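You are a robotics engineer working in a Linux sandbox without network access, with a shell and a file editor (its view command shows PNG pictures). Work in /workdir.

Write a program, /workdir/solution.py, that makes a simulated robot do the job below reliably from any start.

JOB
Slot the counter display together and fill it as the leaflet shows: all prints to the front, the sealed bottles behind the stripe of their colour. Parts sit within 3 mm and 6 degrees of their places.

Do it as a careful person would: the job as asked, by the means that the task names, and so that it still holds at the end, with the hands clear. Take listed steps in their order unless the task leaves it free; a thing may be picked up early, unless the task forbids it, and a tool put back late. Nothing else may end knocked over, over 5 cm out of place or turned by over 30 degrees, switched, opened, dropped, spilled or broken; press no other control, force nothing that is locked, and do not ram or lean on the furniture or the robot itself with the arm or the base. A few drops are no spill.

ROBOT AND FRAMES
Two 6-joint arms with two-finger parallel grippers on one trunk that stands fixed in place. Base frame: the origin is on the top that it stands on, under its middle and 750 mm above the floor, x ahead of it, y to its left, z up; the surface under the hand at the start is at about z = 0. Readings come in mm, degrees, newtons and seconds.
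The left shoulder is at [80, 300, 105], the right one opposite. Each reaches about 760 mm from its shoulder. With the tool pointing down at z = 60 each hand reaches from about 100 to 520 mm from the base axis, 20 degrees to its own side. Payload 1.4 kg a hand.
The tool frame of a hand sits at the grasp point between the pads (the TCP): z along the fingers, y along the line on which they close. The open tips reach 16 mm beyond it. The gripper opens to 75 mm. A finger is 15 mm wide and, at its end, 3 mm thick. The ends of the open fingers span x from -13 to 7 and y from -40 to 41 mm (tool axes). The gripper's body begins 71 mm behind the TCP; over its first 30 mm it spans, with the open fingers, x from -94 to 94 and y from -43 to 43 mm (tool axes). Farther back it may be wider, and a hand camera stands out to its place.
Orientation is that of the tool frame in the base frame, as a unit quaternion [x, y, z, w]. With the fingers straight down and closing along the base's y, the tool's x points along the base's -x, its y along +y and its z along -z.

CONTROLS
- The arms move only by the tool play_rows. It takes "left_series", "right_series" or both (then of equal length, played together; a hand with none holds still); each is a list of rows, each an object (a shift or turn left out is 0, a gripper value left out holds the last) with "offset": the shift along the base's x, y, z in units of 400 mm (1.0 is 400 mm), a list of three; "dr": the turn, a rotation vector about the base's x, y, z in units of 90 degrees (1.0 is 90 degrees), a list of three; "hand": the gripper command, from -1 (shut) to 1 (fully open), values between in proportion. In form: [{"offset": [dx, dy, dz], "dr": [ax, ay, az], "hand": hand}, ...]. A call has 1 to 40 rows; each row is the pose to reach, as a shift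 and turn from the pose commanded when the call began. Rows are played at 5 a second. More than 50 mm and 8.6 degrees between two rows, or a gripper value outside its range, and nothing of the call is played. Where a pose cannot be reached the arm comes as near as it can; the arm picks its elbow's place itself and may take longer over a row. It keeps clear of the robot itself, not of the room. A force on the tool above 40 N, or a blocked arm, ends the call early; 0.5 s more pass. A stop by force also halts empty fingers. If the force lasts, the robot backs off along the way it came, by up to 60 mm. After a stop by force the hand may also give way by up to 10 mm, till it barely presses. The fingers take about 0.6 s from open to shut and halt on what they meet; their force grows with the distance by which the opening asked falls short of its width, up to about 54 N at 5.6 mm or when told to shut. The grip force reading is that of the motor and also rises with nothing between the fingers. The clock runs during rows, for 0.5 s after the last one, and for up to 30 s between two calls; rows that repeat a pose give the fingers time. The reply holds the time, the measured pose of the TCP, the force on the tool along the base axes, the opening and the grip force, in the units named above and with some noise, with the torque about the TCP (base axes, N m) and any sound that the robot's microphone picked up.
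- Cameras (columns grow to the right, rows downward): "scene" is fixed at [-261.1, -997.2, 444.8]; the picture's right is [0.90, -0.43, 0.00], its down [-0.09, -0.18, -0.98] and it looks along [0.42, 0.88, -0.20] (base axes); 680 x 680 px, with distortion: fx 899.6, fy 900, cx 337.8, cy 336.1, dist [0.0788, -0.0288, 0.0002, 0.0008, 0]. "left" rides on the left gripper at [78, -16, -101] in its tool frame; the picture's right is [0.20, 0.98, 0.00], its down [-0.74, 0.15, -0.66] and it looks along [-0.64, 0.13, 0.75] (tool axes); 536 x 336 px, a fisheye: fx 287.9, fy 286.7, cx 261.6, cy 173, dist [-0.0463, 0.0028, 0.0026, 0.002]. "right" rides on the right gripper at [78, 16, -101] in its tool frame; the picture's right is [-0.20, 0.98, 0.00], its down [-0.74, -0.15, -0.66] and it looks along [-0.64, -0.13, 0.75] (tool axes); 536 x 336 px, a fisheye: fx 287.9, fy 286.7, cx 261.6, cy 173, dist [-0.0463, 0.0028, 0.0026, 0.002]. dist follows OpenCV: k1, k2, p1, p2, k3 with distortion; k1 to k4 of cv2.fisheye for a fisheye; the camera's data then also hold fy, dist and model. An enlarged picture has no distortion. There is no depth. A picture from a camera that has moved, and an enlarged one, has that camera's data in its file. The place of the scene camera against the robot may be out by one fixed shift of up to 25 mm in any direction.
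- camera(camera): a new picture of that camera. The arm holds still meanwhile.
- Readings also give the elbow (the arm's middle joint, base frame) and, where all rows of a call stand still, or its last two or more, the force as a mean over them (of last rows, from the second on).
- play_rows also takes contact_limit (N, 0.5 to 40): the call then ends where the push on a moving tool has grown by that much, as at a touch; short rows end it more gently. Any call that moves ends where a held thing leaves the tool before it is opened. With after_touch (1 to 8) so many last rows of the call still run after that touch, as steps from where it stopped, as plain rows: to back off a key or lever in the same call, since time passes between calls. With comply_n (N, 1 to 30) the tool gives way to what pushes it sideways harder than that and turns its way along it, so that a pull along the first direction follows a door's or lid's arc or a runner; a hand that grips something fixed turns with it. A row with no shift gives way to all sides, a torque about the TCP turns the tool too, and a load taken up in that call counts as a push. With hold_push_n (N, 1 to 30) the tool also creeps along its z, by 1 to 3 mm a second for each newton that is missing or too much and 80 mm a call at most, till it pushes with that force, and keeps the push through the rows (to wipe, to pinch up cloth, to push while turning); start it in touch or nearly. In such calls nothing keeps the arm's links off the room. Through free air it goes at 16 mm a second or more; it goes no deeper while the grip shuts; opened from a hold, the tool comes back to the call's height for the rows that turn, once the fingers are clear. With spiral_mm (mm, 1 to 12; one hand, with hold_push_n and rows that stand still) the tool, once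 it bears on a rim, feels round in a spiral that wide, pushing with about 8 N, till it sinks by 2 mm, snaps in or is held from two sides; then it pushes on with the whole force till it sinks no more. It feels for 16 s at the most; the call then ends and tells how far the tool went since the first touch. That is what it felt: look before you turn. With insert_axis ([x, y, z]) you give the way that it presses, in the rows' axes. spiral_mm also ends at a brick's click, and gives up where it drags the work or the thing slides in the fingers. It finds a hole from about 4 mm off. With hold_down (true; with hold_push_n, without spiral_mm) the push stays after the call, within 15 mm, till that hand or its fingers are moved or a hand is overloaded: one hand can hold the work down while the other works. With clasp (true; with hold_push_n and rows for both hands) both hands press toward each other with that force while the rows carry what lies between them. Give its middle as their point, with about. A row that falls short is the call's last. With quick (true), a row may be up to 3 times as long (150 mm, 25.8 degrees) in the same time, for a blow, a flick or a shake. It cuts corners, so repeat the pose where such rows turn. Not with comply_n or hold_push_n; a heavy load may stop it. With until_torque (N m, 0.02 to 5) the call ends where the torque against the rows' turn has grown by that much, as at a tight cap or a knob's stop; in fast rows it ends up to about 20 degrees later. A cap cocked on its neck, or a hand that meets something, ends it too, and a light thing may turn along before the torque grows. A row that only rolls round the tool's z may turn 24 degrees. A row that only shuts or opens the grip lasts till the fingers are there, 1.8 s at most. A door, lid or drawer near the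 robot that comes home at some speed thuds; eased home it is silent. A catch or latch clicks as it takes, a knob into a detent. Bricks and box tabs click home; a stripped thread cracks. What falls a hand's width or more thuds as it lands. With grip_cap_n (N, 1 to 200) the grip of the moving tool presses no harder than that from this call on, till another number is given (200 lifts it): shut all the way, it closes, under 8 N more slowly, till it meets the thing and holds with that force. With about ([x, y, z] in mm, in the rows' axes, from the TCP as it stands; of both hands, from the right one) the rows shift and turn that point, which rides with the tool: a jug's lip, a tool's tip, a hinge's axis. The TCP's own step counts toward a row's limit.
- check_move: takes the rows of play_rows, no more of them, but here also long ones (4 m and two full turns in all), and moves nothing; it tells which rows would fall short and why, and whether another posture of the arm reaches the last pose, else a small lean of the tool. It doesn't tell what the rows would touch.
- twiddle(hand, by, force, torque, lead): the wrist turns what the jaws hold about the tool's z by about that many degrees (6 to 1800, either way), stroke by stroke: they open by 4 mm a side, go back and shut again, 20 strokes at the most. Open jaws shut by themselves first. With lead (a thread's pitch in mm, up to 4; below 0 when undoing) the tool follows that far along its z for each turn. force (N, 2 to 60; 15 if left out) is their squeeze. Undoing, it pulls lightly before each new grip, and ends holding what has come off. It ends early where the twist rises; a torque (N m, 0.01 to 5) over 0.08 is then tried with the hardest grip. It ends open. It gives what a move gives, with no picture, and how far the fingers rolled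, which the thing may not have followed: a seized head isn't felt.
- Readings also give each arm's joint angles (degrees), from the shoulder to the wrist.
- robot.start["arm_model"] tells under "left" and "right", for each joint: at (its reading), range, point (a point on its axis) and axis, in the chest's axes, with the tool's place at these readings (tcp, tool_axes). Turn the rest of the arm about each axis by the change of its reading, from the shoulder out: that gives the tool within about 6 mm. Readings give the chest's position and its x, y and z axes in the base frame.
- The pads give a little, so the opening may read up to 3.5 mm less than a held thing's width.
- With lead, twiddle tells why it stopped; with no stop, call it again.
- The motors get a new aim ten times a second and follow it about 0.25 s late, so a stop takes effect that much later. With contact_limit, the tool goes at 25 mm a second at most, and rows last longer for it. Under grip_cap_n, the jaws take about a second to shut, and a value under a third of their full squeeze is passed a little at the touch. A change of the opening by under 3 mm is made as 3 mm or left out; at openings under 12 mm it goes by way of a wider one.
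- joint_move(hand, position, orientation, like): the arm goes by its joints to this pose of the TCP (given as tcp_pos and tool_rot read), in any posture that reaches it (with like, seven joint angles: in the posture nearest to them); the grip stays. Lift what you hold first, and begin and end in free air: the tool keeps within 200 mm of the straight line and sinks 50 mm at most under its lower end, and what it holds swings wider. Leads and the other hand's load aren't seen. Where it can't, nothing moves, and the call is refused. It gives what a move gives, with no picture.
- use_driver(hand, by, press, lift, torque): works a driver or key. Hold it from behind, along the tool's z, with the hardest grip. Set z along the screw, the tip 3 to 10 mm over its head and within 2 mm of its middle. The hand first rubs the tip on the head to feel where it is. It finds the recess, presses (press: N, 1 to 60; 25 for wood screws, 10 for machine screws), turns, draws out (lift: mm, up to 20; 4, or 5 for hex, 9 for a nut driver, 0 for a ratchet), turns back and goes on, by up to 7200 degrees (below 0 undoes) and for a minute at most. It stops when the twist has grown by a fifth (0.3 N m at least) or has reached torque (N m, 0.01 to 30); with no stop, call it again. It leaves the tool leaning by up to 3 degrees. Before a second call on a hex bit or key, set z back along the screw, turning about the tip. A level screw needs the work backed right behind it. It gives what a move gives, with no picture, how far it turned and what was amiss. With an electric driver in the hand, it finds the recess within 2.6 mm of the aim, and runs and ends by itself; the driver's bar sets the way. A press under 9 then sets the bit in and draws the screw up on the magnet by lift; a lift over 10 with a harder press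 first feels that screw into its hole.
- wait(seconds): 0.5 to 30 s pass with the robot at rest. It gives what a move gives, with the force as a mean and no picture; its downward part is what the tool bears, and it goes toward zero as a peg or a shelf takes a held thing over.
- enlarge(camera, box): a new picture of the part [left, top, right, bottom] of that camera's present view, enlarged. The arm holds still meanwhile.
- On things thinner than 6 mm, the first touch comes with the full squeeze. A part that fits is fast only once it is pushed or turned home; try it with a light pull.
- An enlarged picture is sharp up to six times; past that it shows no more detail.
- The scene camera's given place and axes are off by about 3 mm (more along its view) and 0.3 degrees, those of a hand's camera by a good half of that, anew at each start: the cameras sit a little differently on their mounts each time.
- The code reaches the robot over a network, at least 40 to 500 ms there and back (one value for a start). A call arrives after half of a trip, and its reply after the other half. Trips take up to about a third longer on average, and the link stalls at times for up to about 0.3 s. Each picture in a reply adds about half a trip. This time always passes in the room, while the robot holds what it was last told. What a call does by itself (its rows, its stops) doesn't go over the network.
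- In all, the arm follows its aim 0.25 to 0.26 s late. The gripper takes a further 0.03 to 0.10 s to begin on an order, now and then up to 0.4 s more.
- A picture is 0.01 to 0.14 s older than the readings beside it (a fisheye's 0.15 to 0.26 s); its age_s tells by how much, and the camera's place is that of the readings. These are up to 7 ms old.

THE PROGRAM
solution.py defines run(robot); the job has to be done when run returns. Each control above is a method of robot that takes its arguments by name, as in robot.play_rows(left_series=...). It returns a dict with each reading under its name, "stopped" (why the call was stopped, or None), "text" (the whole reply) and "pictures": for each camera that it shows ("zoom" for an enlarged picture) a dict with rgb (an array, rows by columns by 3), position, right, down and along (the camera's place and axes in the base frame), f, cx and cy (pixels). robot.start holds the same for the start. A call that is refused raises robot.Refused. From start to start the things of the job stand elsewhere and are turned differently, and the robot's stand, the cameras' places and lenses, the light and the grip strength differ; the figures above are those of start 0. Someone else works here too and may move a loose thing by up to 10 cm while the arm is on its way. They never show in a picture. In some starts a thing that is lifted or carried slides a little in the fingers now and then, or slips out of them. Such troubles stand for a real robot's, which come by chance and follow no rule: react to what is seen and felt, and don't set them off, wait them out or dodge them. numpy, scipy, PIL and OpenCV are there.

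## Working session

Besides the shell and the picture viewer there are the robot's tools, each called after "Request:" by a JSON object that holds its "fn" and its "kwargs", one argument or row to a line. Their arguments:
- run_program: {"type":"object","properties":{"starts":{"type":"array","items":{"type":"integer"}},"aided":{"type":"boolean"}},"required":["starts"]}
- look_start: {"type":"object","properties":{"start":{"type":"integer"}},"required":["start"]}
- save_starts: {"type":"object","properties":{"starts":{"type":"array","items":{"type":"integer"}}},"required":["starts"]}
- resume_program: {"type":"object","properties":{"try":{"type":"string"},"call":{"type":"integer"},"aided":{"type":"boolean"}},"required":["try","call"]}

Start 0 reads:
time_s: 0.0
left_tcp_pos: [394.2, 295.6, 121.4]
left_tool_rot: [-0.001, 1.0, -0.003, -0.012]
left_contact_force: [0.1, -0.1, 0.0]
left_ft_torque: [-0.01, 0.02, 0.01]
left_opening: 75.1
left_grasp_force: 0.0
left_joint angles: [0.5, 25.3, 0.0, 74.7, 81.5, 89.6, 0.6]
left_elbow: [193.1, 298.9, 343.9]
right_tcp_pos: [305.1, -295.6, 124.4]
right_tool_rot: [0.0, 1.0, 0.004, -0.012]
right_contact_force: [-0.1, 0.3, 0.2]
right_ft_torque: [0.02, 0.04, -0.02]
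right_opening: 75.1
right_grasp_force: 0.0
right_joint angles: [0.6, 5.0, 0.0, 99.8, 76.7, 89.5, 0.6]
right_elbow: [103.0, -300.1, 368.0]
chest position: [0.1, -0.1, 104.9]
chest axes: [[1.0, 0.0, 0.0], [0.0, 1.0, 0.0], [0.0, 0.0, 1.0]]
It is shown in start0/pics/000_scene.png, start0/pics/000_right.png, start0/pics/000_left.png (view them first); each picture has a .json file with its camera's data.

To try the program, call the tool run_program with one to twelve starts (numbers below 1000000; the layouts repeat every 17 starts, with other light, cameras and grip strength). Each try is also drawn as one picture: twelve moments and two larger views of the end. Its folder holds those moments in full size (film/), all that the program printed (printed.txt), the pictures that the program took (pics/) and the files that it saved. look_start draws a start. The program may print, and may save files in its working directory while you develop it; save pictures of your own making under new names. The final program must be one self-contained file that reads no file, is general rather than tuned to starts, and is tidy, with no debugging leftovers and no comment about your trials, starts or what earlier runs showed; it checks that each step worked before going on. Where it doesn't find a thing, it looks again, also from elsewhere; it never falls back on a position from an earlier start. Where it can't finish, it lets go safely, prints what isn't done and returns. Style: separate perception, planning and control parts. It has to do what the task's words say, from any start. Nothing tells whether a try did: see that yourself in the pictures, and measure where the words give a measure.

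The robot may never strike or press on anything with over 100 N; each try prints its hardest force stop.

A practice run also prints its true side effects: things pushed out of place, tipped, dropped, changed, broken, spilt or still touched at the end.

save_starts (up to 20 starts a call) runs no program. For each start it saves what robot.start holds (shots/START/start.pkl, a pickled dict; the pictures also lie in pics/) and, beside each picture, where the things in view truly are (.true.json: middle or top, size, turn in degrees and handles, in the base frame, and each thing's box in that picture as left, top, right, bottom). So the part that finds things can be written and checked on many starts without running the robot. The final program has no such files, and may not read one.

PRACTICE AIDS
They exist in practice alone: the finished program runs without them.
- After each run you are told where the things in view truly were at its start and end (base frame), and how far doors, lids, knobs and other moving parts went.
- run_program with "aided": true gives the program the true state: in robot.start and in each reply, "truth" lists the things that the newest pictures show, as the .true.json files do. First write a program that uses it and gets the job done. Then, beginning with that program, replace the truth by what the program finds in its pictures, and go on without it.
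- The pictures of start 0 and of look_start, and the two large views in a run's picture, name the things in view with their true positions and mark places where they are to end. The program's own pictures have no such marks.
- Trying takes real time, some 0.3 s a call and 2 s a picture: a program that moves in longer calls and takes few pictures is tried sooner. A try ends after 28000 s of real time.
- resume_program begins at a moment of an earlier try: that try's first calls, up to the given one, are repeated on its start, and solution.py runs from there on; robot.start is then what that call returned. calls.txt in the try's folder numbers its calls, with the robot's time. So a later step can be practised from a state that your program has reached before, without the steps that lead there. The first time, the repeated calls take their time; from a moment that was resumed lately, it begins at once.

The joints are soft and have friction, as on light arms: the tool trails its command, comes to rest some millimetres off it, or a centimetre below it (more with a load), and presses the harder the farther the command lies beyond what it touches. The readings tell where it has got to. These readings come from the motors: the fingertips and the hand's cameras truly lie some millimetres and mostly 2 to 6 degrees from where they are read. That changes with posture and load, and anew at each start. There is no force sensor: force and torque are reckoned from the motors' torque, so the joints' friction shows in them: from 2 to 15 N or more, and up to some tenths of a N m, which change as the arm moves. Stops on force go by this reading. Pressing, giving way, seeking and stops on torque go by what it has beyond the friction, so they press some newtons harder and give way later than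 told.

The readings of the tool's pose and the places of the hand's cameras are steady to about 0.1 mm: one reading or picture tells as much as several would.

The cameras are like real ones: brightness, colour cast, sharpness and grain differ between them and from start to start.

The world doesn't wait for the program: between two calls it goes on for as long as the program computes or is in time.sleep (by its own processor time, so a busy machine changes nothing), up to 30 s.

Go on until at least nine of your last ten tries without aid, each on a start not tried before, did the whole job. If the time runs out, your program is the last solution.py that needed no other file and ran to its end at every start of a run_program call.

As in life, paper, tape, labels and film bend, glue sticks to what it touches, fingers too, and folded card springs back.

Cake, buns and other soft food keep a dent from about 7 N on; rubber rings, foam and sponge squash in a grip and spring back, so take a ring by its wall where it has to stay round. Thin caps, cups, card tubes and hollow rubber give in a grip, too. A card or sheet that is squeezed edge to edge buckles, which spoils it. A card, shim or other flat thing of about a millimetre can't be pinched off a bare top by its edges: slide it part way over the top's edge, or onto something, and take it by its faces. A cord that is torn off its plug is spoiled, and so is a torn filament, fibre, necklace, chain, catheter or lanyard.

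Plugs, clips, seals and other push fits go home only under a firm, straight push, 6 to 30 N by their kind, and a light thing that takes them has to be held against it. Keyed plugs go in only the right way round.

```bash
cd /workdir; ls -laR . | head -50; for f in start0/pics/*.json; do echo $f; cat $f; echo; done; nproc; free -g; python3 -c "import cv2, scipy, numpy; print(cv2.__version__, scipy.__version__, numpy.__version__)"; pip list 2>/dev/null | head -80
```

```text
.:
total 16
drwxr-xr-x  4 agent agent 4096 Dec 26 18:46 .
drwxr-xr-x 22 root  root  4096 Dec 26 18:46 ..
drwxr-xr-x  2 agent agent 4096 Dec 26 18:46 pics
drwxr-xr-x  3 agent agent 4096 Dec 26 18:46 start0

./pics:
total 8
drwxr-xr-x 2 agent agent 4096 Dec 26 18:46 .
drwxr-xr-x 4 agent agent 4096 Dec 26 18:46 ..

./start0:
total 12
drwxr-xr-x 3 agent agent 4096 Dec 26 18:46 .
drwxr-xr-x 4 agent agent 4096 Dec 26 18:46 ..
drwxr-xr-x 2 agent agent 4096 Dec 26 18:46 pics

./start0/pics:
total 1120
drwxr-xr-x 2 agent agent   4096 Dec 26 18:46 .
drwxr-xr-x 3 agent agent   4096 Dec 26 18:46 ..
-rw-r--r-- 1 agent agent    270 Jan  1  1970 000_left.json
-rw-r--r-- 1 agent agent 289793 Jan  1  1970 000_left.png
-rw-r--r-- 1 agent agent    271 Jan  1  1970 000_right.json
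-rw-r--r-- 1 agent agent 254261 Jan  1  1970 000_right.png
-rw-r--r-- 1 agent agent    273 Jan  1  1970 000_scene.json
-rw-r--r-- 1 agent agent 574539 Jan  1  1970 000_scene.png
start0/pics/000_left.json
{"position": [318.9, 279.7, 223.9], "right": [-0.2045, 0.9789, -0.001], "down": [0.7539, 0.1582, 0.6377], "along": [0.6244, 0.1297, -0.7703], "f": 287.9, "cx": 261.6, "cy": 173.0, "fy": 286.7, "dist": [-0.0463, 0.0028, 0.0026, 0.002], "model": "fisheye", "age_s": 0.211}
start0/pics/000_right.json
{"position": [229.8, -280.5, 227.8], "right": [0.2036, 0.979, 0.0039], "down": [0.7541, -0.1593, 0.6371], "along": [0.6243, -0.1267, -0.7708], "f": 287.9, "cx": 261.6, "cy": 173.0, "fy": 286.7, "dist": [-0.0463, 0.0028, 0.0026, 0.002], "model": "fisheye", "age_s": 0.193}
start0/pics/000_scene.json
{"position": [-261.1, -997.2, 444.8], "right": [0.9015, -0.4327, 0.0], "down": [-0.088, -0.1833, -0.9791], "along": [0.4237, 0.8827, -0.2033], "f": 899.6, "cx": 337.8, "cy": 336.1, "fy": 900.0, "dist": [0.0788, -0.0288, 0.0002, 0.0008, 0], "model": "radial", "age_s": 0.08}
2
               total        used        free      shared  buff/cache   available
Mem:               3           0           3           0           0           3
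Swap:              0           0           0
4.12.0 1.16.1 2.3.5
```

View /workdir/start0/pics/000_scene.png

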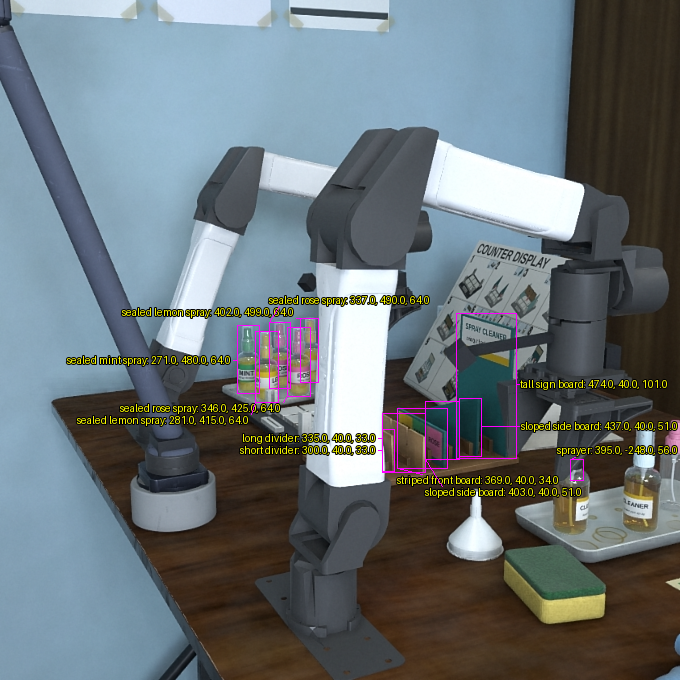

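View /workdir/start0/pics/000_right.png

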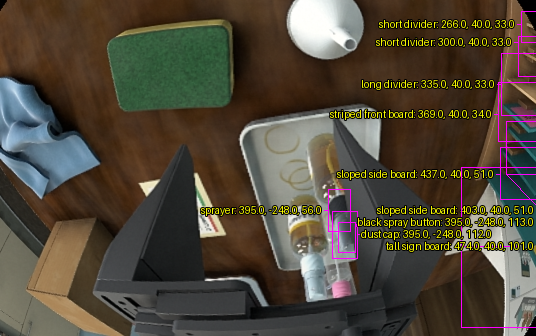

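View /workdir/start0/pics/000_left.png

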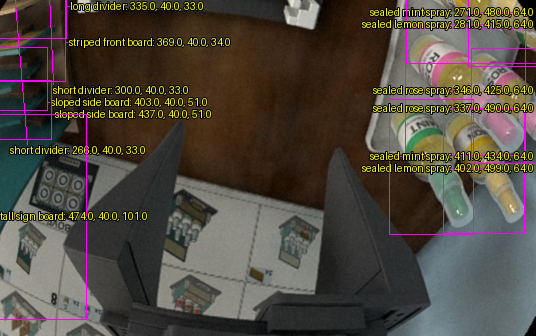

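Request:
{"fn": "save_starts", "kwargs": {
  "starts": [0,1,2,3,4,5,6,7,8,9,10,11,12,13,14,15,16]
}}

```text
shots/0: start.pkl, pics/000_scene.true.json, pics/000_right.true.json, pics/000_left.true.json
shots/1: start.pkl, pics/000_scene.true.json, pics/000_right.true.json, pics/000_left.true.json
shots/2: start.pkl, pics/000_scene.true.json, pics/000_right.true.json, pics/000_left.true.json
shots/3: start.pkl, pics/000_scene.true.json, pics/000_right.true.json, pics/000_left.true.json
shots/4: start.pkl, pics/000_scene.true.json, pics/000_right.true.json, pics/000_left.true.json
shots/5: start.pkl, pics/000_scene.true.json, pics/000_right.true.json, pics/000_left.true.json
shots/6: start.pkl, pics/000_scene.true.json, pics/000_right.true.json, pics/000_left.true.json
shots/7: start.pkl, pics/000_scene.true.json, pics/000_right.true.json, pics/000_left.true.json
shots/8: start.pkl, pics/000_scene.true.json, pics/000_right.true.json, pics/000_left.true.json
shots/9: start.pkl, pics/000_scene.true.json, pics/000_right.true.json, pics/000_left.true.json
shots/10: start.pkl, pics/000_scene.true.json, pics/000_right.true.json, pics/000_left.true.json
shots/11: start.pkl, pics/000_scene.true.json, pics/000_right.true.json, pics/000_left.true.json
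shots/12: start.pkl, pics/000_scene.true.json, pics/000_right.true.json, pics/000_left.true.json
shots/13: start.pkl, pics/000_scene.true.json, pics/000_right.true.json, pics/000_left.true.json
shots/14: start.pkl, pics/000_scene.true.json, pics/000_right.true.json, pics/000_left.true.json
shots/15: start.pkl, pics/000_scene.true.json, pics/000_right.true.json, pics/000_left.true.json
shots/16: start.pkl, pics/000_scene.true.json, pics/000_right.true.json, pics/000_left.true.json
```

Request:
{"fn": "look_start", "kwargs": {
  "start": 1
}}

```text
time_s: 0.0
left_tcp_pos: [386.8, 221.1, 124.5]
left_tool_rot: [0.002, 1.0, -0.003, -0.01]
left_contact_force: [0.2, -0.2, -0.7]
left_ft_torque: [0.0, -0.01, 0.0]
left_opening: 74.9
left_grasp_force: 0.1
left_joint angles: [11.8, 25.1, 0.0, 74.2, 81.8, 89.5, 11.6]
left_elbow: [188.9, 272.9, 344.0]
right_tcp_pos: [305.4, -295.6, 124.3]
right_tool_rot: [0.0, 1.0, 0.003, -0.011]
right_contact_force: [-0.2, 0.7, -0.6]
right_ft_torque: [0.04, 0.01, -0.01]
right_opening: 74.9
right_grasp_force: 0.1
right_joint angles: [0.6, 4.8, 0.0, 99.9, 76.5, 89.6, 0.6]
right_elbow: [101.9, -299.9, 368.1]
chest position: [0.0, 0.0, 105.0]
chest axes: [[1.0, 0.0, 0.0], [0.0, 1.0, 0.0], [0.0, 0.0, 1.0]]
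pictures: runs/002_start1/pics/000_scene.png, runs/002_start1/pics/000_right.png, runs/002_start1/pics/000_left.png
```

```bash
cd /workdir; ls -R shots/0 runs; cat shots/0/pics/000_scene.true.json; echo; python3 -c "
import pickle
d=pickle.load(open('shots/0/start.pkl','rb'))
for k,v in d.items():
    if k=='pictures':
        for c,p in v.items(): print(c,{a:(b.shape if hasattr(b,'shape') and b.ndim>1 else b) for a,b in p.items()})
    else: print(k,v)
"
```

```text
runs:
002_start1

runs/002_start1:
pics

runs/002_start1/pics:
000_left.json
000_left.png
000_right.json
000_right.png
000_scene.json
000_scene.png

shots/0:
pics
start.pkl

shots/0/pics:
000_left.json
000_left.png
000_left.true.json
000_right.json
000_right.png
000_right.true.json
000_scene.json
000_scene.png
000_scene.true.json
{"time_s": 0.0, "things": [{"name": "short divider", "centre": [266.0, 40.0, 33.0], "size": [86.0, 3.0, 50.0], "yaw": -90.0, "tilt": 3, "foot_top_z": [8.0, 58.0]}, {"name": "short divider", "centre": [300.0, 40.0, 33.0], "size": [86.0, 3.0, 50.0], "yaw": -90.0, "tilt": 3, "foot_top_z": [8.0, 58.0], "box": [382, 429, 394, 471]}, {"name": "long divider", "centre": [335.0, 40.0, 33.0], "size": [131.0, 3.0, 50.0], "yaw": -90.0, "tilt": 0, "foot_top_z": [8.0, 58.0], "box": [382, 413, 425, 472]}, {"name": "striped front board", "centre": [369.0, 40.0, 34.0], "size": [129.0, 4.0, 52.0], "yaw": -90.0, "tilt": 0, "foot_top_z": [8.0, 60.0], "box": [397, 408, 447, 468]}, {"name": "sloped side board", "centre": [403.0, 40.0, 51.0], "size": [84.0, 4.0, 85.0], "yaw": -90.0, "tilt": 0, "foot_top_z": [8.0, 93.0], "box": [425, 401, 459, 459]}, {"name": "sloped side board", "centre": [437.0, 40.0, 51.0], "size": [84.0, 4.0, 85.0], "yaw": -90.0, "tilt": 0, "foot_top_z": [8.0, 93.0], "box": [459, 398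, 481, 456]}, {"name": "tall sign board", "centre": [474.0, 40.0, 101.0], "size": [129.0, 4.0, 185.0], "yaw": -90.0, "tilt": 2, "foot_top_z": [8.0, 193.0], "box": [456, 313, 516, 458]}, {"name": "sealed lemon spray", "centre": [402.0, 499.0, 64.0], "size": [39.0, 39.0, 120.0], "yaw": 8.0, "tilt": 0, "foot_top_z": [4.0, 125.0], "box": [300, 318, 318, 382]}, {"name": "sealed mint spray", "centre": [271.0, 480.0, 64.0], "size": [39.0, 39.0, 120.0], "yaw": 58.0, "tilt": 0, "foot_top_z": [4.0, 125.0], "box": [237, 325, 259, 393]}, {"name": "sealed rose spray", "centre": [346.0, 425.0, 64.0], "size": [39.0, 39.0, 120.0], "yaw": 108.0, "tilt": 0, "foot_top_z": [4.0, 125.0], "box": [287, 327, 310, 396]}, {"name": "sealed lemon spray", "centre": [281.0, 415.0, 64.0], "size": [39.0, 39.0, 120.0], "yaw": 158.0, "tilt": 0, "foot_top_z": [4.0, 125.0], "box": [255, 331, 278, 402]}, {"name": "sealed mint spray", "centre": [411.0, 434.0, 64.0], "size": [39.0, 39.0, 120.0], "yaw": -152.0, "tilt": 0, "foot_top_z": [4.0, 125.0]}, {"name": "sealed rose spray", "centre": [337.0, 490.0, 64.0], "size": [39.0, 39.0, 120.0], "yaw": -102.0, "tilt": 0, "foot_top_z": [4.0, 125.0], "box": [269, 322, 290, 388]}, {"name": "dust cap", "centre": [395.0, -248.0, 112.0], "size": [20.0, 20.0, 28.0], "yaw": 40.0, "tilt": 0, "foot_top_z": [98.0, 126.0]}, {"name": "black spray button", "centre": [395.0, -248.0, 113.0], "handles": [[395.0, -248.0, 122.0]], "moves": "slides", "axis": [0.0, 0.0, -1.0], "now": -0.0, "shut_open": [0.0, 6.0]}, {"name": "sprayer", "centre": [395.0, -248.0, 56.0], "size": [22.0, 22.0, 95.0], "yaw": 40.0, "tilt": 0, "foot_top_z": [9.0, 104.0], "box": [570, 459, 583, 480]}]}
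stopped None
text time_s: 0.0
left_tcp_pos: [394.2, 295.6, 121.4]
left_tool_rot: [-0.001, 1.0, -0.003, -0.012]
left_contact_force: [0.1, -0.1, 0.0]
left_ft_torque: [-0.01, 0.02, 0.01]
left_opening: 75.1
left_grasp_force: 0.0
left_joint angles: [0.5, 25.3, 0.0, 74.7, 81.5, 89.6, 0.6]
left_elbow: [193.1, 298.9, 343.9]
right_tcp_pos: [305.1, -295.6, 124.4]
right_tool_rot: [0.0, 1.0, 0.004, -0.012]
right_contact_force: [-0.1, 0.3, 0.2]
right_ft_torque: [0.02, 0.04, -0.02]
right_opening: 75.1
right_grasp_force: 0.0
right_joint angles: [0.6, 5.0, 0.0, 99.8, 76.7, 89.5, 0.6]
right_elbow: [103.0, -300.1, 368.0]
chest position: [0.1, -0.1, 104.9]
chest axes: [[1.0, 0.0, 0.0], [0.0, 1.0, 0.0], [0.0, 0.0, 1.0]]
time_s 0.0
left_tcp_pos [394.2, 295.6, 121.4]
left_tool_rot [-0.001, 1.0, -0.003, -0.012]
left_contact_force [0.1, -0.1, 0.0]
left_ft_torque [-0.01, 0.02, 0.01]
left_opening 75.1
left_grasp_force 0.0
left_joint angles [0.5, 25.3, 0.0, 74.7, 81.5, 89.6, 0.6]
left_elbow [193.1, 298.9, 343.9]
right_tcp_pos [305.1, -295.6, 124.4]
right_tool_rot [0.0, 1.0, 0.004, -0.012]
right_contact_force [-0.1, 0.3, 0.2]
right_ft_torque [0.02, 0.04, -0.02]
right_opening 75.1
right_grasp_force 0.0
right_joint angles [0.6, 5.0, 0.0, 99.8, 76.7, 89.5, 0.6]
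right_elbow [103.0, -300.1, 368.0]
chest position [0.1, -0.1, 104.9]
chest axes [[1.0, 0.0, 0.0], [0.0, 1.0, 0.0], [0.0, 0.0, 1.0]]
scene {'position': array([-261.1, -997.2,  444.8]), 'right': array([ 0.9015, -0.4327,  0.    ]), 'down': array([-0.088 , -0.1833, -0.9791]), 'along': array([ 0.4237,  0.8827, -0.2033]), 'f': 899.6, 'cx': 337.8, 'cy': 336.1, 'fy': 900.0, 'dist': array([ 0.0788, -0.0288,  0.0002,  0.0008,  0.    ]), 'model': 'radial', 'age_s': 0.08, 'rgb': (680, 680, 3)}
right {'position': array([ 229.8, -280.5,  227.8]), 'right': array([0.2036, 0.979 , 0.0039]), 'down': array([ 0.7541, -0.1593,  0.6371]), 'along': array([ 0.6243, -0.1267, -0.7708]), 'f': 287.9, 'cx': 261.6, 'cy': 173.0, 'fy': 286.7, 'dist': array([-0.0463,  0.0028,  0.0026,  0.002 ]), 'model': 'fisheye', 'age_s': 0.193, 'rgb': (336, 536, 3)}
left {'position': array([318.9, 279.7, 223.9]), 'right': array([-0.2045,  0.9789, -0.001 ]), 'down': array([0.7539, 0.1582, 0.6377]), 'along': array([ 0.6244,  0.1297, -0.7703]), 'f': 287.9, 'cx': 261.6, 'cy': 173.0, 'fy': 286.7, 'dist': array([-0.0463,  0.0028,  0.0026,  0.002 ]), 'model': 'fisheye', 'age_s': 0.211, 'rgb': (336, 536, 3)}
arm_model {'left': {'at': [0.49, 25.25, 0.0, 74.7, 81.49, 89.57, 0.6], 'range': [[-148.0, 173.0], [-88.0, 118.0], [0.0, 0.0], [2.0, 175.0], [-88.0, 88.0], [2.0, 178.0], [-118.0, 118.0]], 'point': [[60.0, 300.0, -40.9], [80.0, 299.8, 0.0], [80.0, 299.8, 0.0], [192.6, 298.8, 238.8], [444.3, 296.7, 255.5], [481.9, 296.4, 180.6], [441.5, 296.5, 146.3]], 'axis': [[0.0, 0.0, -1.0], [0.0086, 1.0, 0.0], [0.0, 0.0, 0.0], [0.0086, 1.0, 0.0], [0.0086, 1.0, 0.0], [0.9996, -0.0086, -0.0252], [0.0253, 0.0072, 0.9997]], 'slides': [False, False, False, False, False, False, False], 'tcp': [394.3, 295.4, 16.4], 'tool_axes': [[-0.9997, -0.0019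, 0.0253], [-0.0021, 1.0, -0.0072], [-0.0253, -0.0072, -0.9997]]}, 'right': {'at': [0.59, 4.97, 0.0, 99.77, 76.7, 89.55, 0.63], 'range': [[-148.0, 173.0], [-88.0, 118.0], [0.0, 0.0], [2.0, 175.0], [-88.0, 88.0], [2.0, 178.0], [-118.0, 118.0]], 'point': [[60.0, -300.0, -40.9], [80.0, -299.8, 0.0], [80.0, -299.8, 0.0], [102.9, -299.5, 263.0], [355.1, -297.0, 258.7], [392.7, -296.6, 183.8], [352.3, -296.7, 149.5]], 'axis': [[0.0, 0.0, 1.0], [-0.0102, 0.9999, 0.0], [0.0, 0.0, 0.0], [-0.0102, 0.9999, 0.0], [-0.0102, 0.9999, 0.0], [-0.9996, -0.0102, 0.0251], [-0.0252, 0.0076, -0.9997]], 'slides': [False, False, False, False, False, False, False], 'tcp': [305.0, -295.7, 19.6], 'tool_axes': [[-0.9997, 0.0007, 0.0252], [0.0009, 1.0, 0.0076], [-0.0252, 0.0076, -0.9997]]}}
```

View /workdir/runs/002_start1/pics/000_scene.png

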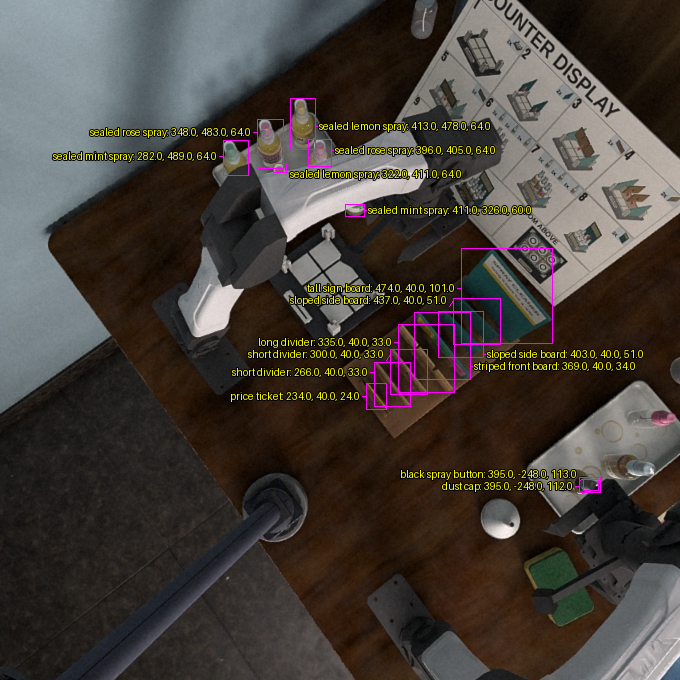

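```bash
cd /workdir; python3 -c "
import json,glob
for s in range(17):
    print('== start',s, json.load(open(f'shots/{s}/pics/000_scene.json'))['position'], json.load(open(f'shots/{s}/pics/000_scene.json'))['f'])
    seen={}
    for c in ['scene','left','right']:
        for t in json.load(open(f'shots/{s}/pics/000_{c}.true.json'))['things']:
            seen[(t['name'],tuple(t['centre']))]=t
    for k,t in seen.items(): print('   ',t['name'],t['centre'],t.get('size'),t.get('yaw'),t.get('tilt'))
"
mkdir -p v; python3 -c "
import cv2,numpy as np
ims=[cv2.imread(f'shots/{s}/pics/000_scene.png') for s in range(17)]
print([i.shape for i in ims])
for k in range(3):
    sub=[cv2.resize(i,(680,680)) for i in ims[k*6:k*6+6]]
    while len(sub)<6: sub.append(np.zeros((680,680,3),np.uint8))
    cv2.imwrite(f'v/m{k}.png',np.vstack([np.hstack(sub[:3]),np.hstack(sub[3:])]))
"
```

```text
== start 0 [-261.1, -997.2, 444.8] 899.6
    short divider [266.0, 40.0, 33.0] [86.0, 3.0, 50.0] -90.0 3
    short divider [300.0, 40.0, 33.0] [86.0, 3.0, 50.0] -90.0 3
    long divider [335.0, 40.0, 33.0] [131.0, 3.0, 50.0] -90.0 0
    striped front board [369.0, 40.0, 34.0] [129.0, 4.0, 52.0] -90.0 0
    sloped side board [403.0, 40.0, 51.0] [84.0, 4.0, 85.0] -90.0 0
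    sloped side board [437.0, 40.0, 51.0] [84.0, 4.0, 85.0] -90.0 0
    tall sign board [474.0, 40.0, 101.0] [129.0, 4.0, 185.0] -90.0 2
    sealed lemon spray [402.0, 499.0, 64.0] [39.0, 39.0, 120.0] 8.0 0
    sealed mint spray [271.0, 480.0, 64.0] [39.0, 39.0, 120.0] 58.0 0
    sealed rose spray [346.0, 425.0, 64.0] [39.0, 39.0, 120.0] 108.0 0
    sealed lemon spray [281.0, 415.0, 64.0] [39.0, 39.0, 120.0] 158.0 0
    sealed mint spray [411.0, 434.0, 64.0] [39.0, 39.0, 120.0] -152.0 0
    sealed rose spray [337.0, 490.0, 64.0] [39.0, 39.0, 120.0] -102.0 0
    dust cap [395.0, -248.0, 112.0] [20.0, 20.0, 28.0] 40.0 0
    black spray button [395.0, -248.0, 113.0] None None None
    sprayer [395.0, -248.0, 56.0] [22.0, 22.0, 95.0] 40.0 0
== start 1 [146.9, 47.7, 1048.1] 616.5
    price ticket [234.0, 40.0, 24.0] [50.0, 2.0, 32.0] -90.0 2
    short divider [266.0, 40.0, 33.0] [86.0, 3.0, 50.0] -90.0 3
    short divider [300.0, 40.0, 33.0] [86.0, 3.0, 50.0] -90.0 3
    long divider [335.0, 40.0, 33.0] [131.0, 3.0, 50.0] -90.0 0
    striped front board [369.0, 40.0, 34.0] [129.0, 4.0, 52.0] -90.0 0
    sloped side board [403.0, 40.0, 51.0] [84.0, 4.0, 85.0] -90.0 0
    sloped side board [437.0, 40.0, 51.0] [84.0, 4.0, 85.0] -90.0 0
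    tall sign board [474.0, 40.0, 101.0] [129.0, 4.0, 185.0] -90.0 2
    sealed lemon spray [413.0, 478.0, 64.0] [39.0, 39.0, 120.0] -5.0 0
    sealed mint spray [282.0, 489.0, 64.0] [39.0, 39.0, 120.0] 45.0 0
    sealed rose spray [396.0, 405.0, 64.0] [39.0, 39.0, 120.0] 89.0 0
    sealed lemon spray [322.0, 411.0, 64.0] [39.0, 39.0, 120.0] -25.0 0
    sealed mint spray [411.0, 326.0, 60.0] [39.0, 39.0, 120.0] 114.0 0
    sealed rose spray [348.0, 483.0, 64.0] [39.0, 39.0, 120.0] -115.0 0
    dust cap [395.0, -248.0, 112.0] [20.0, 20.0, 28.0] 40.0 0
    black spray button [395.0, -248.0, 113.0] None None None
== start 2 [-122.9, -360.8, 860.5] 899.6
    price ticket [234.0, 90.0, 24.0] [50.0, 2.0, 32.0] -90.0 2
    short divider [266.0, 90.0, 33.0] [86.0, 3.0, 50.0] -90.0 3
    short divider [300.0, 90.0, 33.0] [86.0, 3.0, 50.0] -90.0 3
    long divider [335.0, 90.0, 33.0] [131.0, 3.0, 50.0] -90.0 0
    striped front board [369.0, 90.0, 34.0] [129.0, 4.0, 52.0] -90.0 0
    sloped side board [403.0, 90.0, 51.0] [84.0, 4.0, 85.0] -90.0 0
    sloped side board [437.0, 90.0, 51.0] [84.0, 4.0, 85.0] -90.0 0
    tall sign board [474.0, 90.0, 101.0] [129.0, 4.0, 185.0] -90.0 2
    sealed lemon spray [355.0, 531.0, 64.0] [39.0, 39.0, 120.0] 8.0 0
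    sealed mint spray [225.0, 512.0, 64.0] [39.0, 39.0, 120.0] 58.0 0
    sealed rose spray [300.0, 457.0, 64.0] [39.0, 39.0, 120.0] 108.0 0
    sealed lemon spray [234.0, 447.0, 64.0] [39.0, 39.0, 120.0] 158.0 0
    sealed mint spray [459.0, 425.0, 60.0] [39.0, 39.0, 120.0] 144.0 0
    sealed rose spray [290.0, 522.0, 64.0] [39.0, 39.0, 120.0] -102.0 0
    dust cap [395.0, -198.0, 112.0] [20.0, 20.0, 28.0] 40.0 0
    black spray button [395.0, -198.0, 113.0] None None None
== start 3 [-98.7, 254.6, 1411.8] 815.3
    price ticket [234.0, 40.0, 24.0] [50.0, 2.0, 32.0] -90.0 2
    short divider [266.0, 40.0, 33.0] [86.0, 3.0, 50.0] -90.0 3
    short divider [300.0, 40.0, 33.0] [86.0, 3.0, 50.0] -90.0 3
    long divider [335.0, 40.0, 33.0] [131.0, 3.0, 50.0] -90.0 0
    striped front board [369.0, 40.0, 34.0] [129.0, 4.0, 52.0] -90.0 0
    sloped side board [403.0, 40.0, 51.0] [84.0, 4.0, 85.0] -90.0 0
    sloped side board [437.0, 40.0, 51.0] [84.0, 4.0, 85.0] -90.0 0
    tall sign board [474.0, 40.0, 101.0] [129.0, 4.0, 185.0] -90.0 2
    sealed lemon spray [367.0, 481.0, 64.0] [39.0, 39.0, 120.0] -2.0 0
    sealed mint spray [235.0, 486.0, 64.0] [39.0, 39.0, 120.0] 48.0 0
    sealed rose spray [299.0, 418.0, 64.0] [39.0, 39.0, 120.0] 98.0 0
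    sealed lemon spray [422.0, 325.0, 60.0] [39.0, 39.0, 120.0] 22.0 0
    sealed mint spray [365.0, 415.0, 64.0] [39.0, 39.0, 120.0] -162.0 0
    sealed rose spray [301.0, 484.0, 64.0] [39.0, 39.0, 120.0] -112.0 0
    dust cap [395.0, -248.0, 112.0] [20.0, 20.0, 28.0] 40.0 0
    black spray button [395.0, -248.0, 113.0] None None None
== start 4 [29.5, -10.9, 1015.8] 531.9
    price ticket [234.0, 90.0, 24.0] [50.0, 2.0, 32.0] -90.0 2
    short divider [266.0, 90.0, 33.0] [86.0, 3.0, 50.0] -90.0 3
    short divider [300.0, 90.0, 33.0] [86.0, 3.0, 50.0] -90.0 3
    long divider [335.0, 90.0, 33.0] [131.0, 3.0, 50.0] -90.0 0
    striped front board [369.0, 90.0, 34.0] [129.0, 4.0, 52.0] -90.0 0
    sloped side board [403.0, 90.0, 51.0] [84.0, 4.0, 85.0] -90.0 0
    sloped side board [437.0, 90.0, 51.0] [84.0, 4.0, 85.0] -90.0 0
    tall sign board [474.0, 90.0, 101.0] [129.0, 4.0, 185.0] -90.0 2
    sealed lemon spray [398.0, 518.0, 64.0] [39.0, 39.0, 120.0] 0.0 0
    sealed mint spray [266.0, 518.0, 64.0] [39.0, 39.0, 120.0] 50.0 0
    sealed rose spray [382.0, 439.0, 64.0] [39.0, 39.0, 120.0] 167.0 0
    sealed lemon spray [266.0, 452.0, 64.0] [39.0, 39.0, 120.0] 150.0 0
    sealed mint spray [457.0, 459.0, 60.0] [39.0, 39.0, 120.0] 95.0 0
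    sealed rose spray [332.0, 518.0, 64.0] [39.0, 39.0, 120.0] -110.0 0
    dust cap [395.0, -198.0, 112.0] [20.0, 20.0, 28.0] 40.0 0
    black spray button [395.0, -198.0, 113.0] None None None
== start 5 [13.0, -404.5, 847.8] 750.1
    price ticket [234.0, 40.0, 24.0] [50.0, 2.0, 32.0] -90.0 2
    short divider [266.0, 40.0, 33.0] [86.0, 3.0, 50.0] -90.0 3
    short divider [300.0, 40.0, 33.0] [86.0, 3.0, 50.0] -90.0 3
    long divider [335.0, 40.0, 33.0] [131.0, 3.0, 50.0] -90.0 0
    striped front board [369.0, 40.0, 34.0] [129.0, 4.0, 52.0] -90.0 0
    sloped side board [403.0, 40.0, 51.0] [84.0, 4.0, 85.0] -90.0 0
    sloped side board [437.0, 40.0, 51.0] [84.0, 4.0, 85.0] -90.0 0
    tall sign board [474.0, 40.0, 101.0] [129.0, 4.0, 185.0] -90.0 2
    sealed lemon spray [409.0, 480.0, 64.0] [39.0, 39.0, 120.0] 3.0 0
    sealed mint spray [277.0, 473.0, 64.0] [39.0, 39.0, 120.0] 53.0 0
    sealed rose spray [448.0, 326.0, 60.0] [39.0, 39.0, 120.0] -154.0 0
    sealed lemon spray [281.0, 407.0, 64.0] [39.0, 39.0, 120.0] 153.0 0
    sealed mint spray [413.0, 414.0, 64.0] [39.0, 39.0, 120.0] -157.0 0
    sealed rose spray [343.0, 477.0, 64.0] [39.0, 39.0, 120.0] -107.0 0
    dust cap [395.0, -248.0, 112.0] [20.0, 20.0, 28.0] 40.0 0
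    black spray button [395.0, -248.0, 113.0] None None None
== start 6 [-36.6, 384.8, 1380.1] 899.6
    price ticket [234.0, 40.0, 24.0] [50.0, 2.0, 32.0] -90.0 2
    short divider [266.0, 40.0, 33.0] [86.0, 3.0, 50.0] -90.0 3
    short divider [300.0, 40.0, 33.0] [86.0, 3.0, 50.0] -90.0 3
    long divider [335.0, 40.0, 33.0] [131.0, 3.0, 50.0] -90.0 0
    striped front board [369.0, 40.0, 34.0] [129.0, 4.0, 52.0] -90.0 0
    sloped side board [403.0, 40.0, 51.0] [84.0, 4.0, 85.0] -90.0 0
    sloped side board [437.0, 40.0, 51.0] [84.0, 4.0, 85.0] -90.0 0
    tall sign board [474.0, 40.0, 101.0] [129.0, 4.0, 185.0] -90.0 2
    sealed lemon spray [406.0, 504.0, 64.0] [39.0, 39.0, 120.0] 18.0 0
    sealed mint spray [280.0, 464.0, 64.0] [39.0, 39.0, 120.0] 68.0 0
    sealed rose spray [363.0, 421.0, 64.0] [39.0, 39.0, 120.0] 118.0 0
    sealed lemon spray [300.0, 401.0, 64.0] [39.0, 39.0, 120.0] 168.0 0
    sealed mint spray [426.0, 441.0, 64.0] [39.0, 39.0, 120.0] -142.0 0
    sealed rose spray [343.0, 484.0, 64.0] [39.0, 39.0, 120.0] -92.0 0
    dust cap [395.0, -248.0, 112.0] [20.0, 20.0, 28.0] 40.0 0
    black spray button [395.0, -248.0, 113.0] None None None
== start 7 [154.6, -534.9, 776.0] 720.2
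    price ticket [234.0, 40.0, 24.0] [50.0, 2.0, 32.0] -90.0 2
    short divider [266.0, 40.0, 33.0] [86.0, 3.0, 50.0] -90.0 3
    short divider [300.0, 40.0, 33.0] [86.0, 3.0, 50.0] -90.0 3
    long divider [335.0, 40.0, 33.0] [131.0, 3.0, 50.0] -90.0 0
    striped front board [369.0, 40.0, 34.0] [129.0, 4.0, 52.0] -90.0 0
    sloped side board [403.0, 40.0, 51.0] [84.0, 4.0, 85.0] -90.0 0
    sloped side board [437.0, 40.0, 51.0] [84.0, 4.0, 85.0] -90.0 0
    tall sign board [474.0, 40.0, 101.0] [129.0, 4.0, 185.0] -90.0 2
    sealed lemon spray [369.0, 497.0, 64.0] [39.0, 39.0, 120.0] 6.0 0
    sealed mint spray [238.0, 484.0, 64.0] [39.0, 39.0, 120.0] 56.0 0
    sealed rose spray [441.0, 331.0, 60.0] [39.0, 39.0, 120.0] 147.0 0
    sealed lemon spray [276.0, 409.0, 64.0] [39.0, 39.0, 120.0] 37.0 0
    sealed mint spray [376.0, 432.0, 64.0] [39.0, 39.0, 120.0] -154.0 0
    sealed rose spray [303.0, 490.0, 64.0] [39.0, 39.0, 120.0] -104.0 0
    dust cap [395.0, -248.0, 112.0] [20.0, 20.0, 28.0] 40.0 0
    black spray button [395.0, -248.0, 113.0] None None None
== start 8 [-75.2, 40.4, 623.1] 304.1
    price ticket [234.0, 40.0, 24.0] [50.0, 2.0, 32.0] -90.0 2
    short divider [266.0, 40.0, 33.0] [86.0, 3.0, 50.0] -90.0 3
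    short divider [300.0, 40.0, 33.0] [86.0, 3.0, 50.0] -90.0 3
    long divider [335.0, 40.0, 33.0] [131.0, 3.0, 50.0] -90.0 0
    striped front board [369.0, 40.0, 34.0] [129.0, 4.0, 52.0] -90.0 0
    sloped side board [403.0, 40.0, 51.0] [84.0, 4.0, 85.0] -90.0 0
    sloped side board [437.0, 40.0, 51.0] [84.0, 4.0, 85.0] -90.0 0
    tall sign board [474.0, 40.0, 101.0] [129.0, 4.0, 185.0] -90.0 2
    sealed lemon spray [372.0, 463.0, 64.0] [39.0, 39.0, 120.0] 0.0 0
    sealed mint spray [240.0, 462.0, 64.0] [39.0, 39.0, 120.0] 50.0 0
    sealed rose spray [306.0, 397.0, 64.0] [39.0, 39.0, 120.0] 100.0 0
    sealed lemon spray [240.0, 396.0, 64.0] [39.0, 39.0, 120.0] 150.0 0
    sealed mint spray [461.0, 337.0, 60.0] [39.0, 39.0, 120.0] 129.0 0
    sealed rose spray [306.0, 463.0, 64.0] [39.0, 39.0, 120.0] -110.0 0
    dust cap [395.0, -248.0, 112.0] [20.0, 20.0, 28.0] 40.0 0
    black spray button [395.0, -248.0, 113.0] None None None
== start 9 [-31.5, 316.7, 1378.0] 898.9
    price ticket [231.0, 38.0, 24.0] [50.0, 2.0, 32.0] -90.0 2
    short divider [263.0, 38.0, 33.0] [86.0, 3.0, 50.0] -90.0 3
    short divider [297.0, 38.0, 33.0] [86.0, 3.0, 50.0] -90.0 3
    long divider [332.0, 38.0, 33.0] [131.0, 3.0, 50.0] -90.0 0
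    striped front board [366.0, 39.0, 34.0] [129.0, 4.0, 52.0] -90.0 0
    sloped side board [400.0, 39.0, 51.0] [84.0, 4.0, 85.0] -90.0 0
    sloped side board [434.0, 39.0, 51.0] [84.0, 4.0, 85.0] -90.0 0
    tall sign board [471.0, 39.0, 101.0] [129.0, 4.0, 185.0] -90.0 2
    sealed lemon spray [398.0, 468.0, 64.0] [39.0, 39.0, 120.0] 0.0 0
    sealed mint spray [266.0, 468.0, 64.0] [39.0, 39.0, 120.0] 50.0 0
    sealed rose spray [332.0, 402.0, 64.0] [39.0, 39.0, 120.0] 100.0 0
    sealed lemon spray [266.0, 402.0, 64.0] [39.0, 39.0, 120.0] 150.0 0
    sealed mint spray [457.0, 447.0, 60.0] [39.0, 39.0, 120.0] 84.0 0
    sealed rose spray [332.0, 468.0, 64.0] [39.0, 39.0, 120.0] -110.0 0
    dust cap [395.0, -248.0, 112.0] [20.0, 20.0, 28.0] 40.0 0
    black spray button [395.0, -248.0, 113.0] None None None
== start 10 [-80.2, 38.3, 616.4] 290.4
    price ticket [234.0, 40.0, 24.0] [50.0, 2.0, 32.0] -90.0 2
    short divider [266.0, 40.0, 33.0] [86.0, 3.0, 50.0] -90.0 3
    short divider [300.0, 40.0, 33.0] [86.0, 3.0, 50.0] -90.0 3
    long divider [335.0, 40.0, 33.0] [131.0, 3.0, 50.0] -90.0 0
    striped front board [369.0, 40.0, 34.0] [129.0, 4.0, 52.0] -90.0 0
    sloped side board [403.0, 40.0, 51.0] [84.0, 4.0, 85.0] -90.0 0
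    sloped side board [437.0, 40.0, 51.0] [84.0, 4.0, 85.0] -90.0 0
    tall sign board [474.0, 40.0, 101.0] [129.0, 4.0, 185.0] -90.0 2
    sealed lemon spray [379.0, 480.0, 64.0] [39.0, 39.0, 120.0] -6.0 0
    sealed mint spray [247.0, 493.0, 64.0] [39.0, 39.0, 120.0] 44.0 0
    sealed rose spray [378.0, 406.0, 64.0] [39.0, 39.0, 120.0] 156.0 0
    sealed lemon spray [255.0, 421.0, 64.0] [39.0, 39.0, 120.0] -140.0 0
    sealed mint spray [461.0, 327.0, 60.0] [39.0, 39.0, 120.0] -147.0 0
    sealed rose spray [313.0, 487.0, 64.0] [39.0, 39.0, 120.0] -116.0 0
    dust cap [395.0, -248.0, 112.0] [20.0, 20.0, 28.0] 40.0 0
    black spray button [395.0, -248.0, 113.0] None None None
== start 11 [-41.4, 326.1, 1351.8] 872.7
    price ticket [234.0, 40.0, 24.0] [50.0, 2.0, 32.0] -90.0 2
    short divider [266.0, 40.0, 33.0] [86.0, 3.0, 50.0] -90.0 3
    short divider [300.0, 40.0, 33.0] [86.0, 3.0, 50.0] -90.0 3
    long divider [335.0, 40.0, 33.0] [131.0, 3.0, 50.0] -90.0 0
    striped front board [369.0, 40.0, 34.0] [129.0, 4.0, 52.0] -90.0 0
    sloped side board [403.0, 40.0, 51.0] [84.0, 4.0, 85.0] -90.0 0
    sloped side board [437.0, 40.0, 51.0] [84.0, 4.0, 85.0] -90.0 0
    tall sign board [474.0, 40.0, 101.0] [129.0, 4.0, 185.0] -90.0 2
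    sealed lemon spray [416.0, 473.0, 64.0] [39.0, 39.0, 120.0] -4.0 0
    sealed mint spray [284.0, 481.0, 64.0] [39.0, 39.0, 120.0] 46.0 0
    sealed rose spray [345.0, 411.0, 64.0] [39.0, 39.0, 120.0] 96.0 0
    sealed lemon spray [280.0, 416.0, 64.0] [39.0, 39.0, 120.0] 146.0 0
    sealed mint spray [411.0, 407.0, 64.0] [39.0, 39.0, 120.0] -164.0 0
    sealed rose spray [350.0, 477.0, 64.0] [39.0, 39.0, 120.0] -114.0 0
    dust cap [395.0, -248.0, 112.0] [20.0, 20.0, 28.0] 40.0 0
    black spray button [395.0, -248.0, 113.0] None None None
== start 12 [-80.0, 23.0, 610.8] 283.7
    price ticket [234.0, 40.0, 24.0] [50.0, 2.0, 32.0] -90.0 2
    short divider [266.0, 40.0, 33.0] [86.0, 3.0, 50.0] -90.0 3
    short divider [300.0, 40.0, 33.0] [86.0, 3.0, 50.0] -90.0 3
    long divider [335.0, 40.0, 33.0] [131.0, 3.0, 50.0] -90.0 0
    striped front board [369.0, 40.0, 34.0] [129.0, 4.0, 52.0] -90.0 0
    sloped side board [403.0, 40.0, 51.0] [84.0, 4.0, 85.0] -90.0 0
    sloped side board [437.0, 40.0, 51.0] [84.0, 4.0, 85.0] -90.0 0
    tall sign board [474.0, 40.0, 101.0] [129.0, 4.0, 185.0] -90.0 2
    sealed lemon spray [415.0, 487.0, 64.0] [39.0, 39.0, 120.0] 6.0 0
    sealed mint spray [284.0, 474.0, 64.0] [39.0, 39.0, 120.0] 56.0 0
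    sealed rose spray [356.0, 415.0, 64.0] [39.0, 39.0, 120.0] 106.0 0
    sealed lemon spray [290.0, 408.0, 64.0] [39.0, 39.0, 120.0] 156.0 0
    sealed mint spray [422.0, 421.0, 64.0] [39.0, 39.0, 120.0] -154.0 0
    sealed rose spray [349.0, 481.0, 64.0] [39.0, 39.0, 120.0] -104.0 0
    dust cap [395.0, -248.0, 112.0] [20.0, 20.0, 28.0] 40.0 0
    black spray button [395.0, -248.0, 113.0] None None None
== start 13 [-143.5, 417.2, 1336.2] 899.6
    price ticket [234.0, 40.0, 24.0] [50.0, 2.0, 32.0] -90.0 2
    short divider [266.0, 40.0, 33.0] [86.0, 3.0, 50.0] -90.0 3
    short divider [300.0, 40.0, 33.0] [86.0, 3.0, 50.0] -90.0 3
    long divider [335.0, 40.0, 33.0] [131.0, 3.0, 50.0] -90.0 0
    striped front board [369.0, 40.0, 34.0] [129.0, 4.0, 52.0] -90.0 0
    sloped side board [403.0, 40.0, 51.0] [84.0, 4.0, 85.0] -90.0 0
    sloped side board [437.0, 40.0, 51.0] [84.0, 4.0, 85.0] -90.0 0
    tall sign board [474.0, 40.0, 101.0] [129.0, 4.0, 185.0] -90.0 2
    sealed lemon spray [388.0, 476.0, 64.0] [39.0, 39.0, 120.0] -3.0 0
    sealed mint spray [256.0, 483.0, 64.0] [39.0, 39.0, 120.0] 47.0 0
    sealed rose spray [318.0, 414.0, 64.0] [39.0, 39.0, 120.0] 97.0 0
    sealed lemon spray [252.0, 417.0, 64.0] [39.0, 39.0, 120.0] 147.0 0
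    sealed mint spray [431.0, 331.0, 60.0] [39.0, 39.0, 120.0] 128.0 0
    sealed rose spray [322.0, 480.0, 64.0] [39.0, 39.0, 120.0] -113.0 0
    dust cap [395.0, -248.0, 112.0] [20.0, 20.0, 28.0] 40.0 0
    black spray button [395.0, -248.0, 113.0] None None None
== start 14 [-81.4, 28.1, 611.0] 298.7
    price ticket [234.0, 40.0, 24.0] [50.0, 2.0, 32.0] -90.0 2
    short divider [266.0, 40.0, 33.0] [86.0, 3.0, 50.0] -90.0 3
    short divider [300.0, 40.0, 33.0] [86.0, 3.0, 50.0] -90.0 3
    long divider [335.0, 40.0, 33.0] [131.0, 3.0, 50.0] -90.0 0
    striped front board [369.0, 40.0, 34.0] [129.0, 4.0, 52.0] -90.0 0
    sloped side board [403.0, 40.0, 51.0] [84.0, 4.0, 85.0] -90.0 0
    sloped side board [437.0, 40.0, 51.0] [84.0, 4.0, 85.0] -90.0 0
    tall sign board [474.0, 40.0, 101.0] [129.0, 4.0, 185.0] -90.0 2
    sealed lemon spray [431.0, 462.0, 64.0] [39.0, 39.0, 120.0] -9.0 0
    sealed mint spray [301.0, 484.0, 64.0] [39.0, 39.0, 120.0] 41.0 0
    sealed rose spray [355.0, 408.0, 64.0] [39.0, 39.0, 120.0] 91.0 0
    sealed lemon spray [290.0, 419.0, 64.0] [39.0, 39.0, 120.0] 141.0 0
    sealed mint spray [416.0, 339.0, 60.0] [39.0, 39.0, 120.0] -77.0 0
    sealed rose spray [366.0, 473.0, 64.0] [39.0, 39.0, 120.0] -119.0 0
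    dust cap [395.0, -248.0, 112.0] [20.0, 20.0, 28.0] 40.0 0
    black spray button [395.0, -248.0, 113.0] None None None
== start 15 [-112.1, -413.0, 797.4] 786.7
    price ticket [234.0, 40.0, 24.0] [50.0, 2.0, 32.0] -90.0 2
    short divider [266.0, 40.0, 33.0] [86.0, 3.0, 50.0] -90.0 3
    short divider [300.0, 40.0, 33.0] [86.0, 3.0, 50.0] -90.0 3
    long divider [335.0, 40.0, 33.0] [131.0, 3.0, 50.0] -90.0 0
    striped front board [369.0, 40.0, 34.0] [129.0, 4.0, 52.0] -90.0 0
    sloped side board [403.0, 40.0, 51.0] [84.0, 4.0, 85.0] -90.0 0
    sloped side board [437.0, 40.0, 51.0] [84.0, 4.0, 85.0] -90.0 0
    tall sign board [474.0, 40.0, 101.0] [129.0, 4.0, 185.0] -90.0 2
    sealed lemon spray [431.0, 494.0, 64.0] [39.0, 39.0, 120.0] 4.0 0
    sealed mint spray [300.0, 485.0, 64.0] [39.0, 39.0, 120.0] 54.0 0
    sealed rose spray [370.0, 424.0, 64.0] [39.0, 39.0, 120.0] 104.0 0
    sealed lemon spray [453.0, 335.0, 60.0] [39.0, 39.0, 120.0] -35.0 0
    sealed mint spray [436.0, 428.0, 64.0] [39.0, 39.0, 120.0] -156.0 0
    sealed rose spray [366.0, 489.0, 64.0] [39.0, 39.0, 120.0] -106.0 0
    dust cap [395.0, -248.0, 112.0] [20.0, 20.0, 28.0] 40.0 0
    black spray button [395.0, -248.0, 113.0] None None None
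== start 16 [-73.5, 43.4, 627.0] 303.8
    price ticket [234.0, 40.0, 24.0] [50.0, 2.0, 32.0] -90.0 2
    short divider [266.0, 40.0, 33.0] [86.0, 3.0, 50.0] -90.0 3
    short divider [300.0, 40.0, 33.0] [86.0, 3.0, 50.0] -90.0 3
    long divider [335.0, 40.0, 33.0] [131.0, 3.0, 50.0] -90.0 0
    striped front board [369.0, 40.0, 34.0] [129.0, 4.0, 52.0] -90.0 0
    sloped side board [403.0, 40.0, 51.0] [84.0, 4.0, 85.0] -90.0 0
    sloped side board [437.0, 40.0, 51.0] [84.0, 4.0, 85.0] -90.0 0
    tall sign board [474.0, 40.0, 101.0] [129.0, 4.0, 185.0] -90.0 2
    sealed lemon spray [384.0, 482.0, 64.0] [39.0, 39.0, 120.0] 0.0 0
    sealed mint spray [252.0, 482.0, 64.0] [39.0, 39.0, 120.0] 50.0 0
    sealed rose spray [318.0, 416.0, 64.0] [39.0, 39.0, 120.0] 100.0 0
    sealed lemon spray [430.0, 334.0, 60.0] [39.0, 39.0, 120.0] 18.0 0
    sealed mint spray [463.0, 453.0, 60.0] [39.0, 39.0, 120.0] 174.0 0
    sealed rose spray [318.0, 482.0, 64.0] [39.0, 39.0, 120.0] -110.0 0
    dust cap [395.0, -248.0, 112.0] [20.0, 20.0, 28.0] 40.0 0
    black spray button [395.0, -248.0, 113.0] None None None
[(680, 680, 3), (680, 680, 3), (680, 680, 3), (680, 680, 3), (680, 680, 3), (680, 680, 3), (680, 680, 3), (680, 680, 3), (680, 680, 3), (680, 680, 3), (680, 680, 3), (680, 680, 3), (680, 680, 3), (680, 680, 3), (680, 680, 3), (680, 680, 3), (680, 680, 3)]
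```

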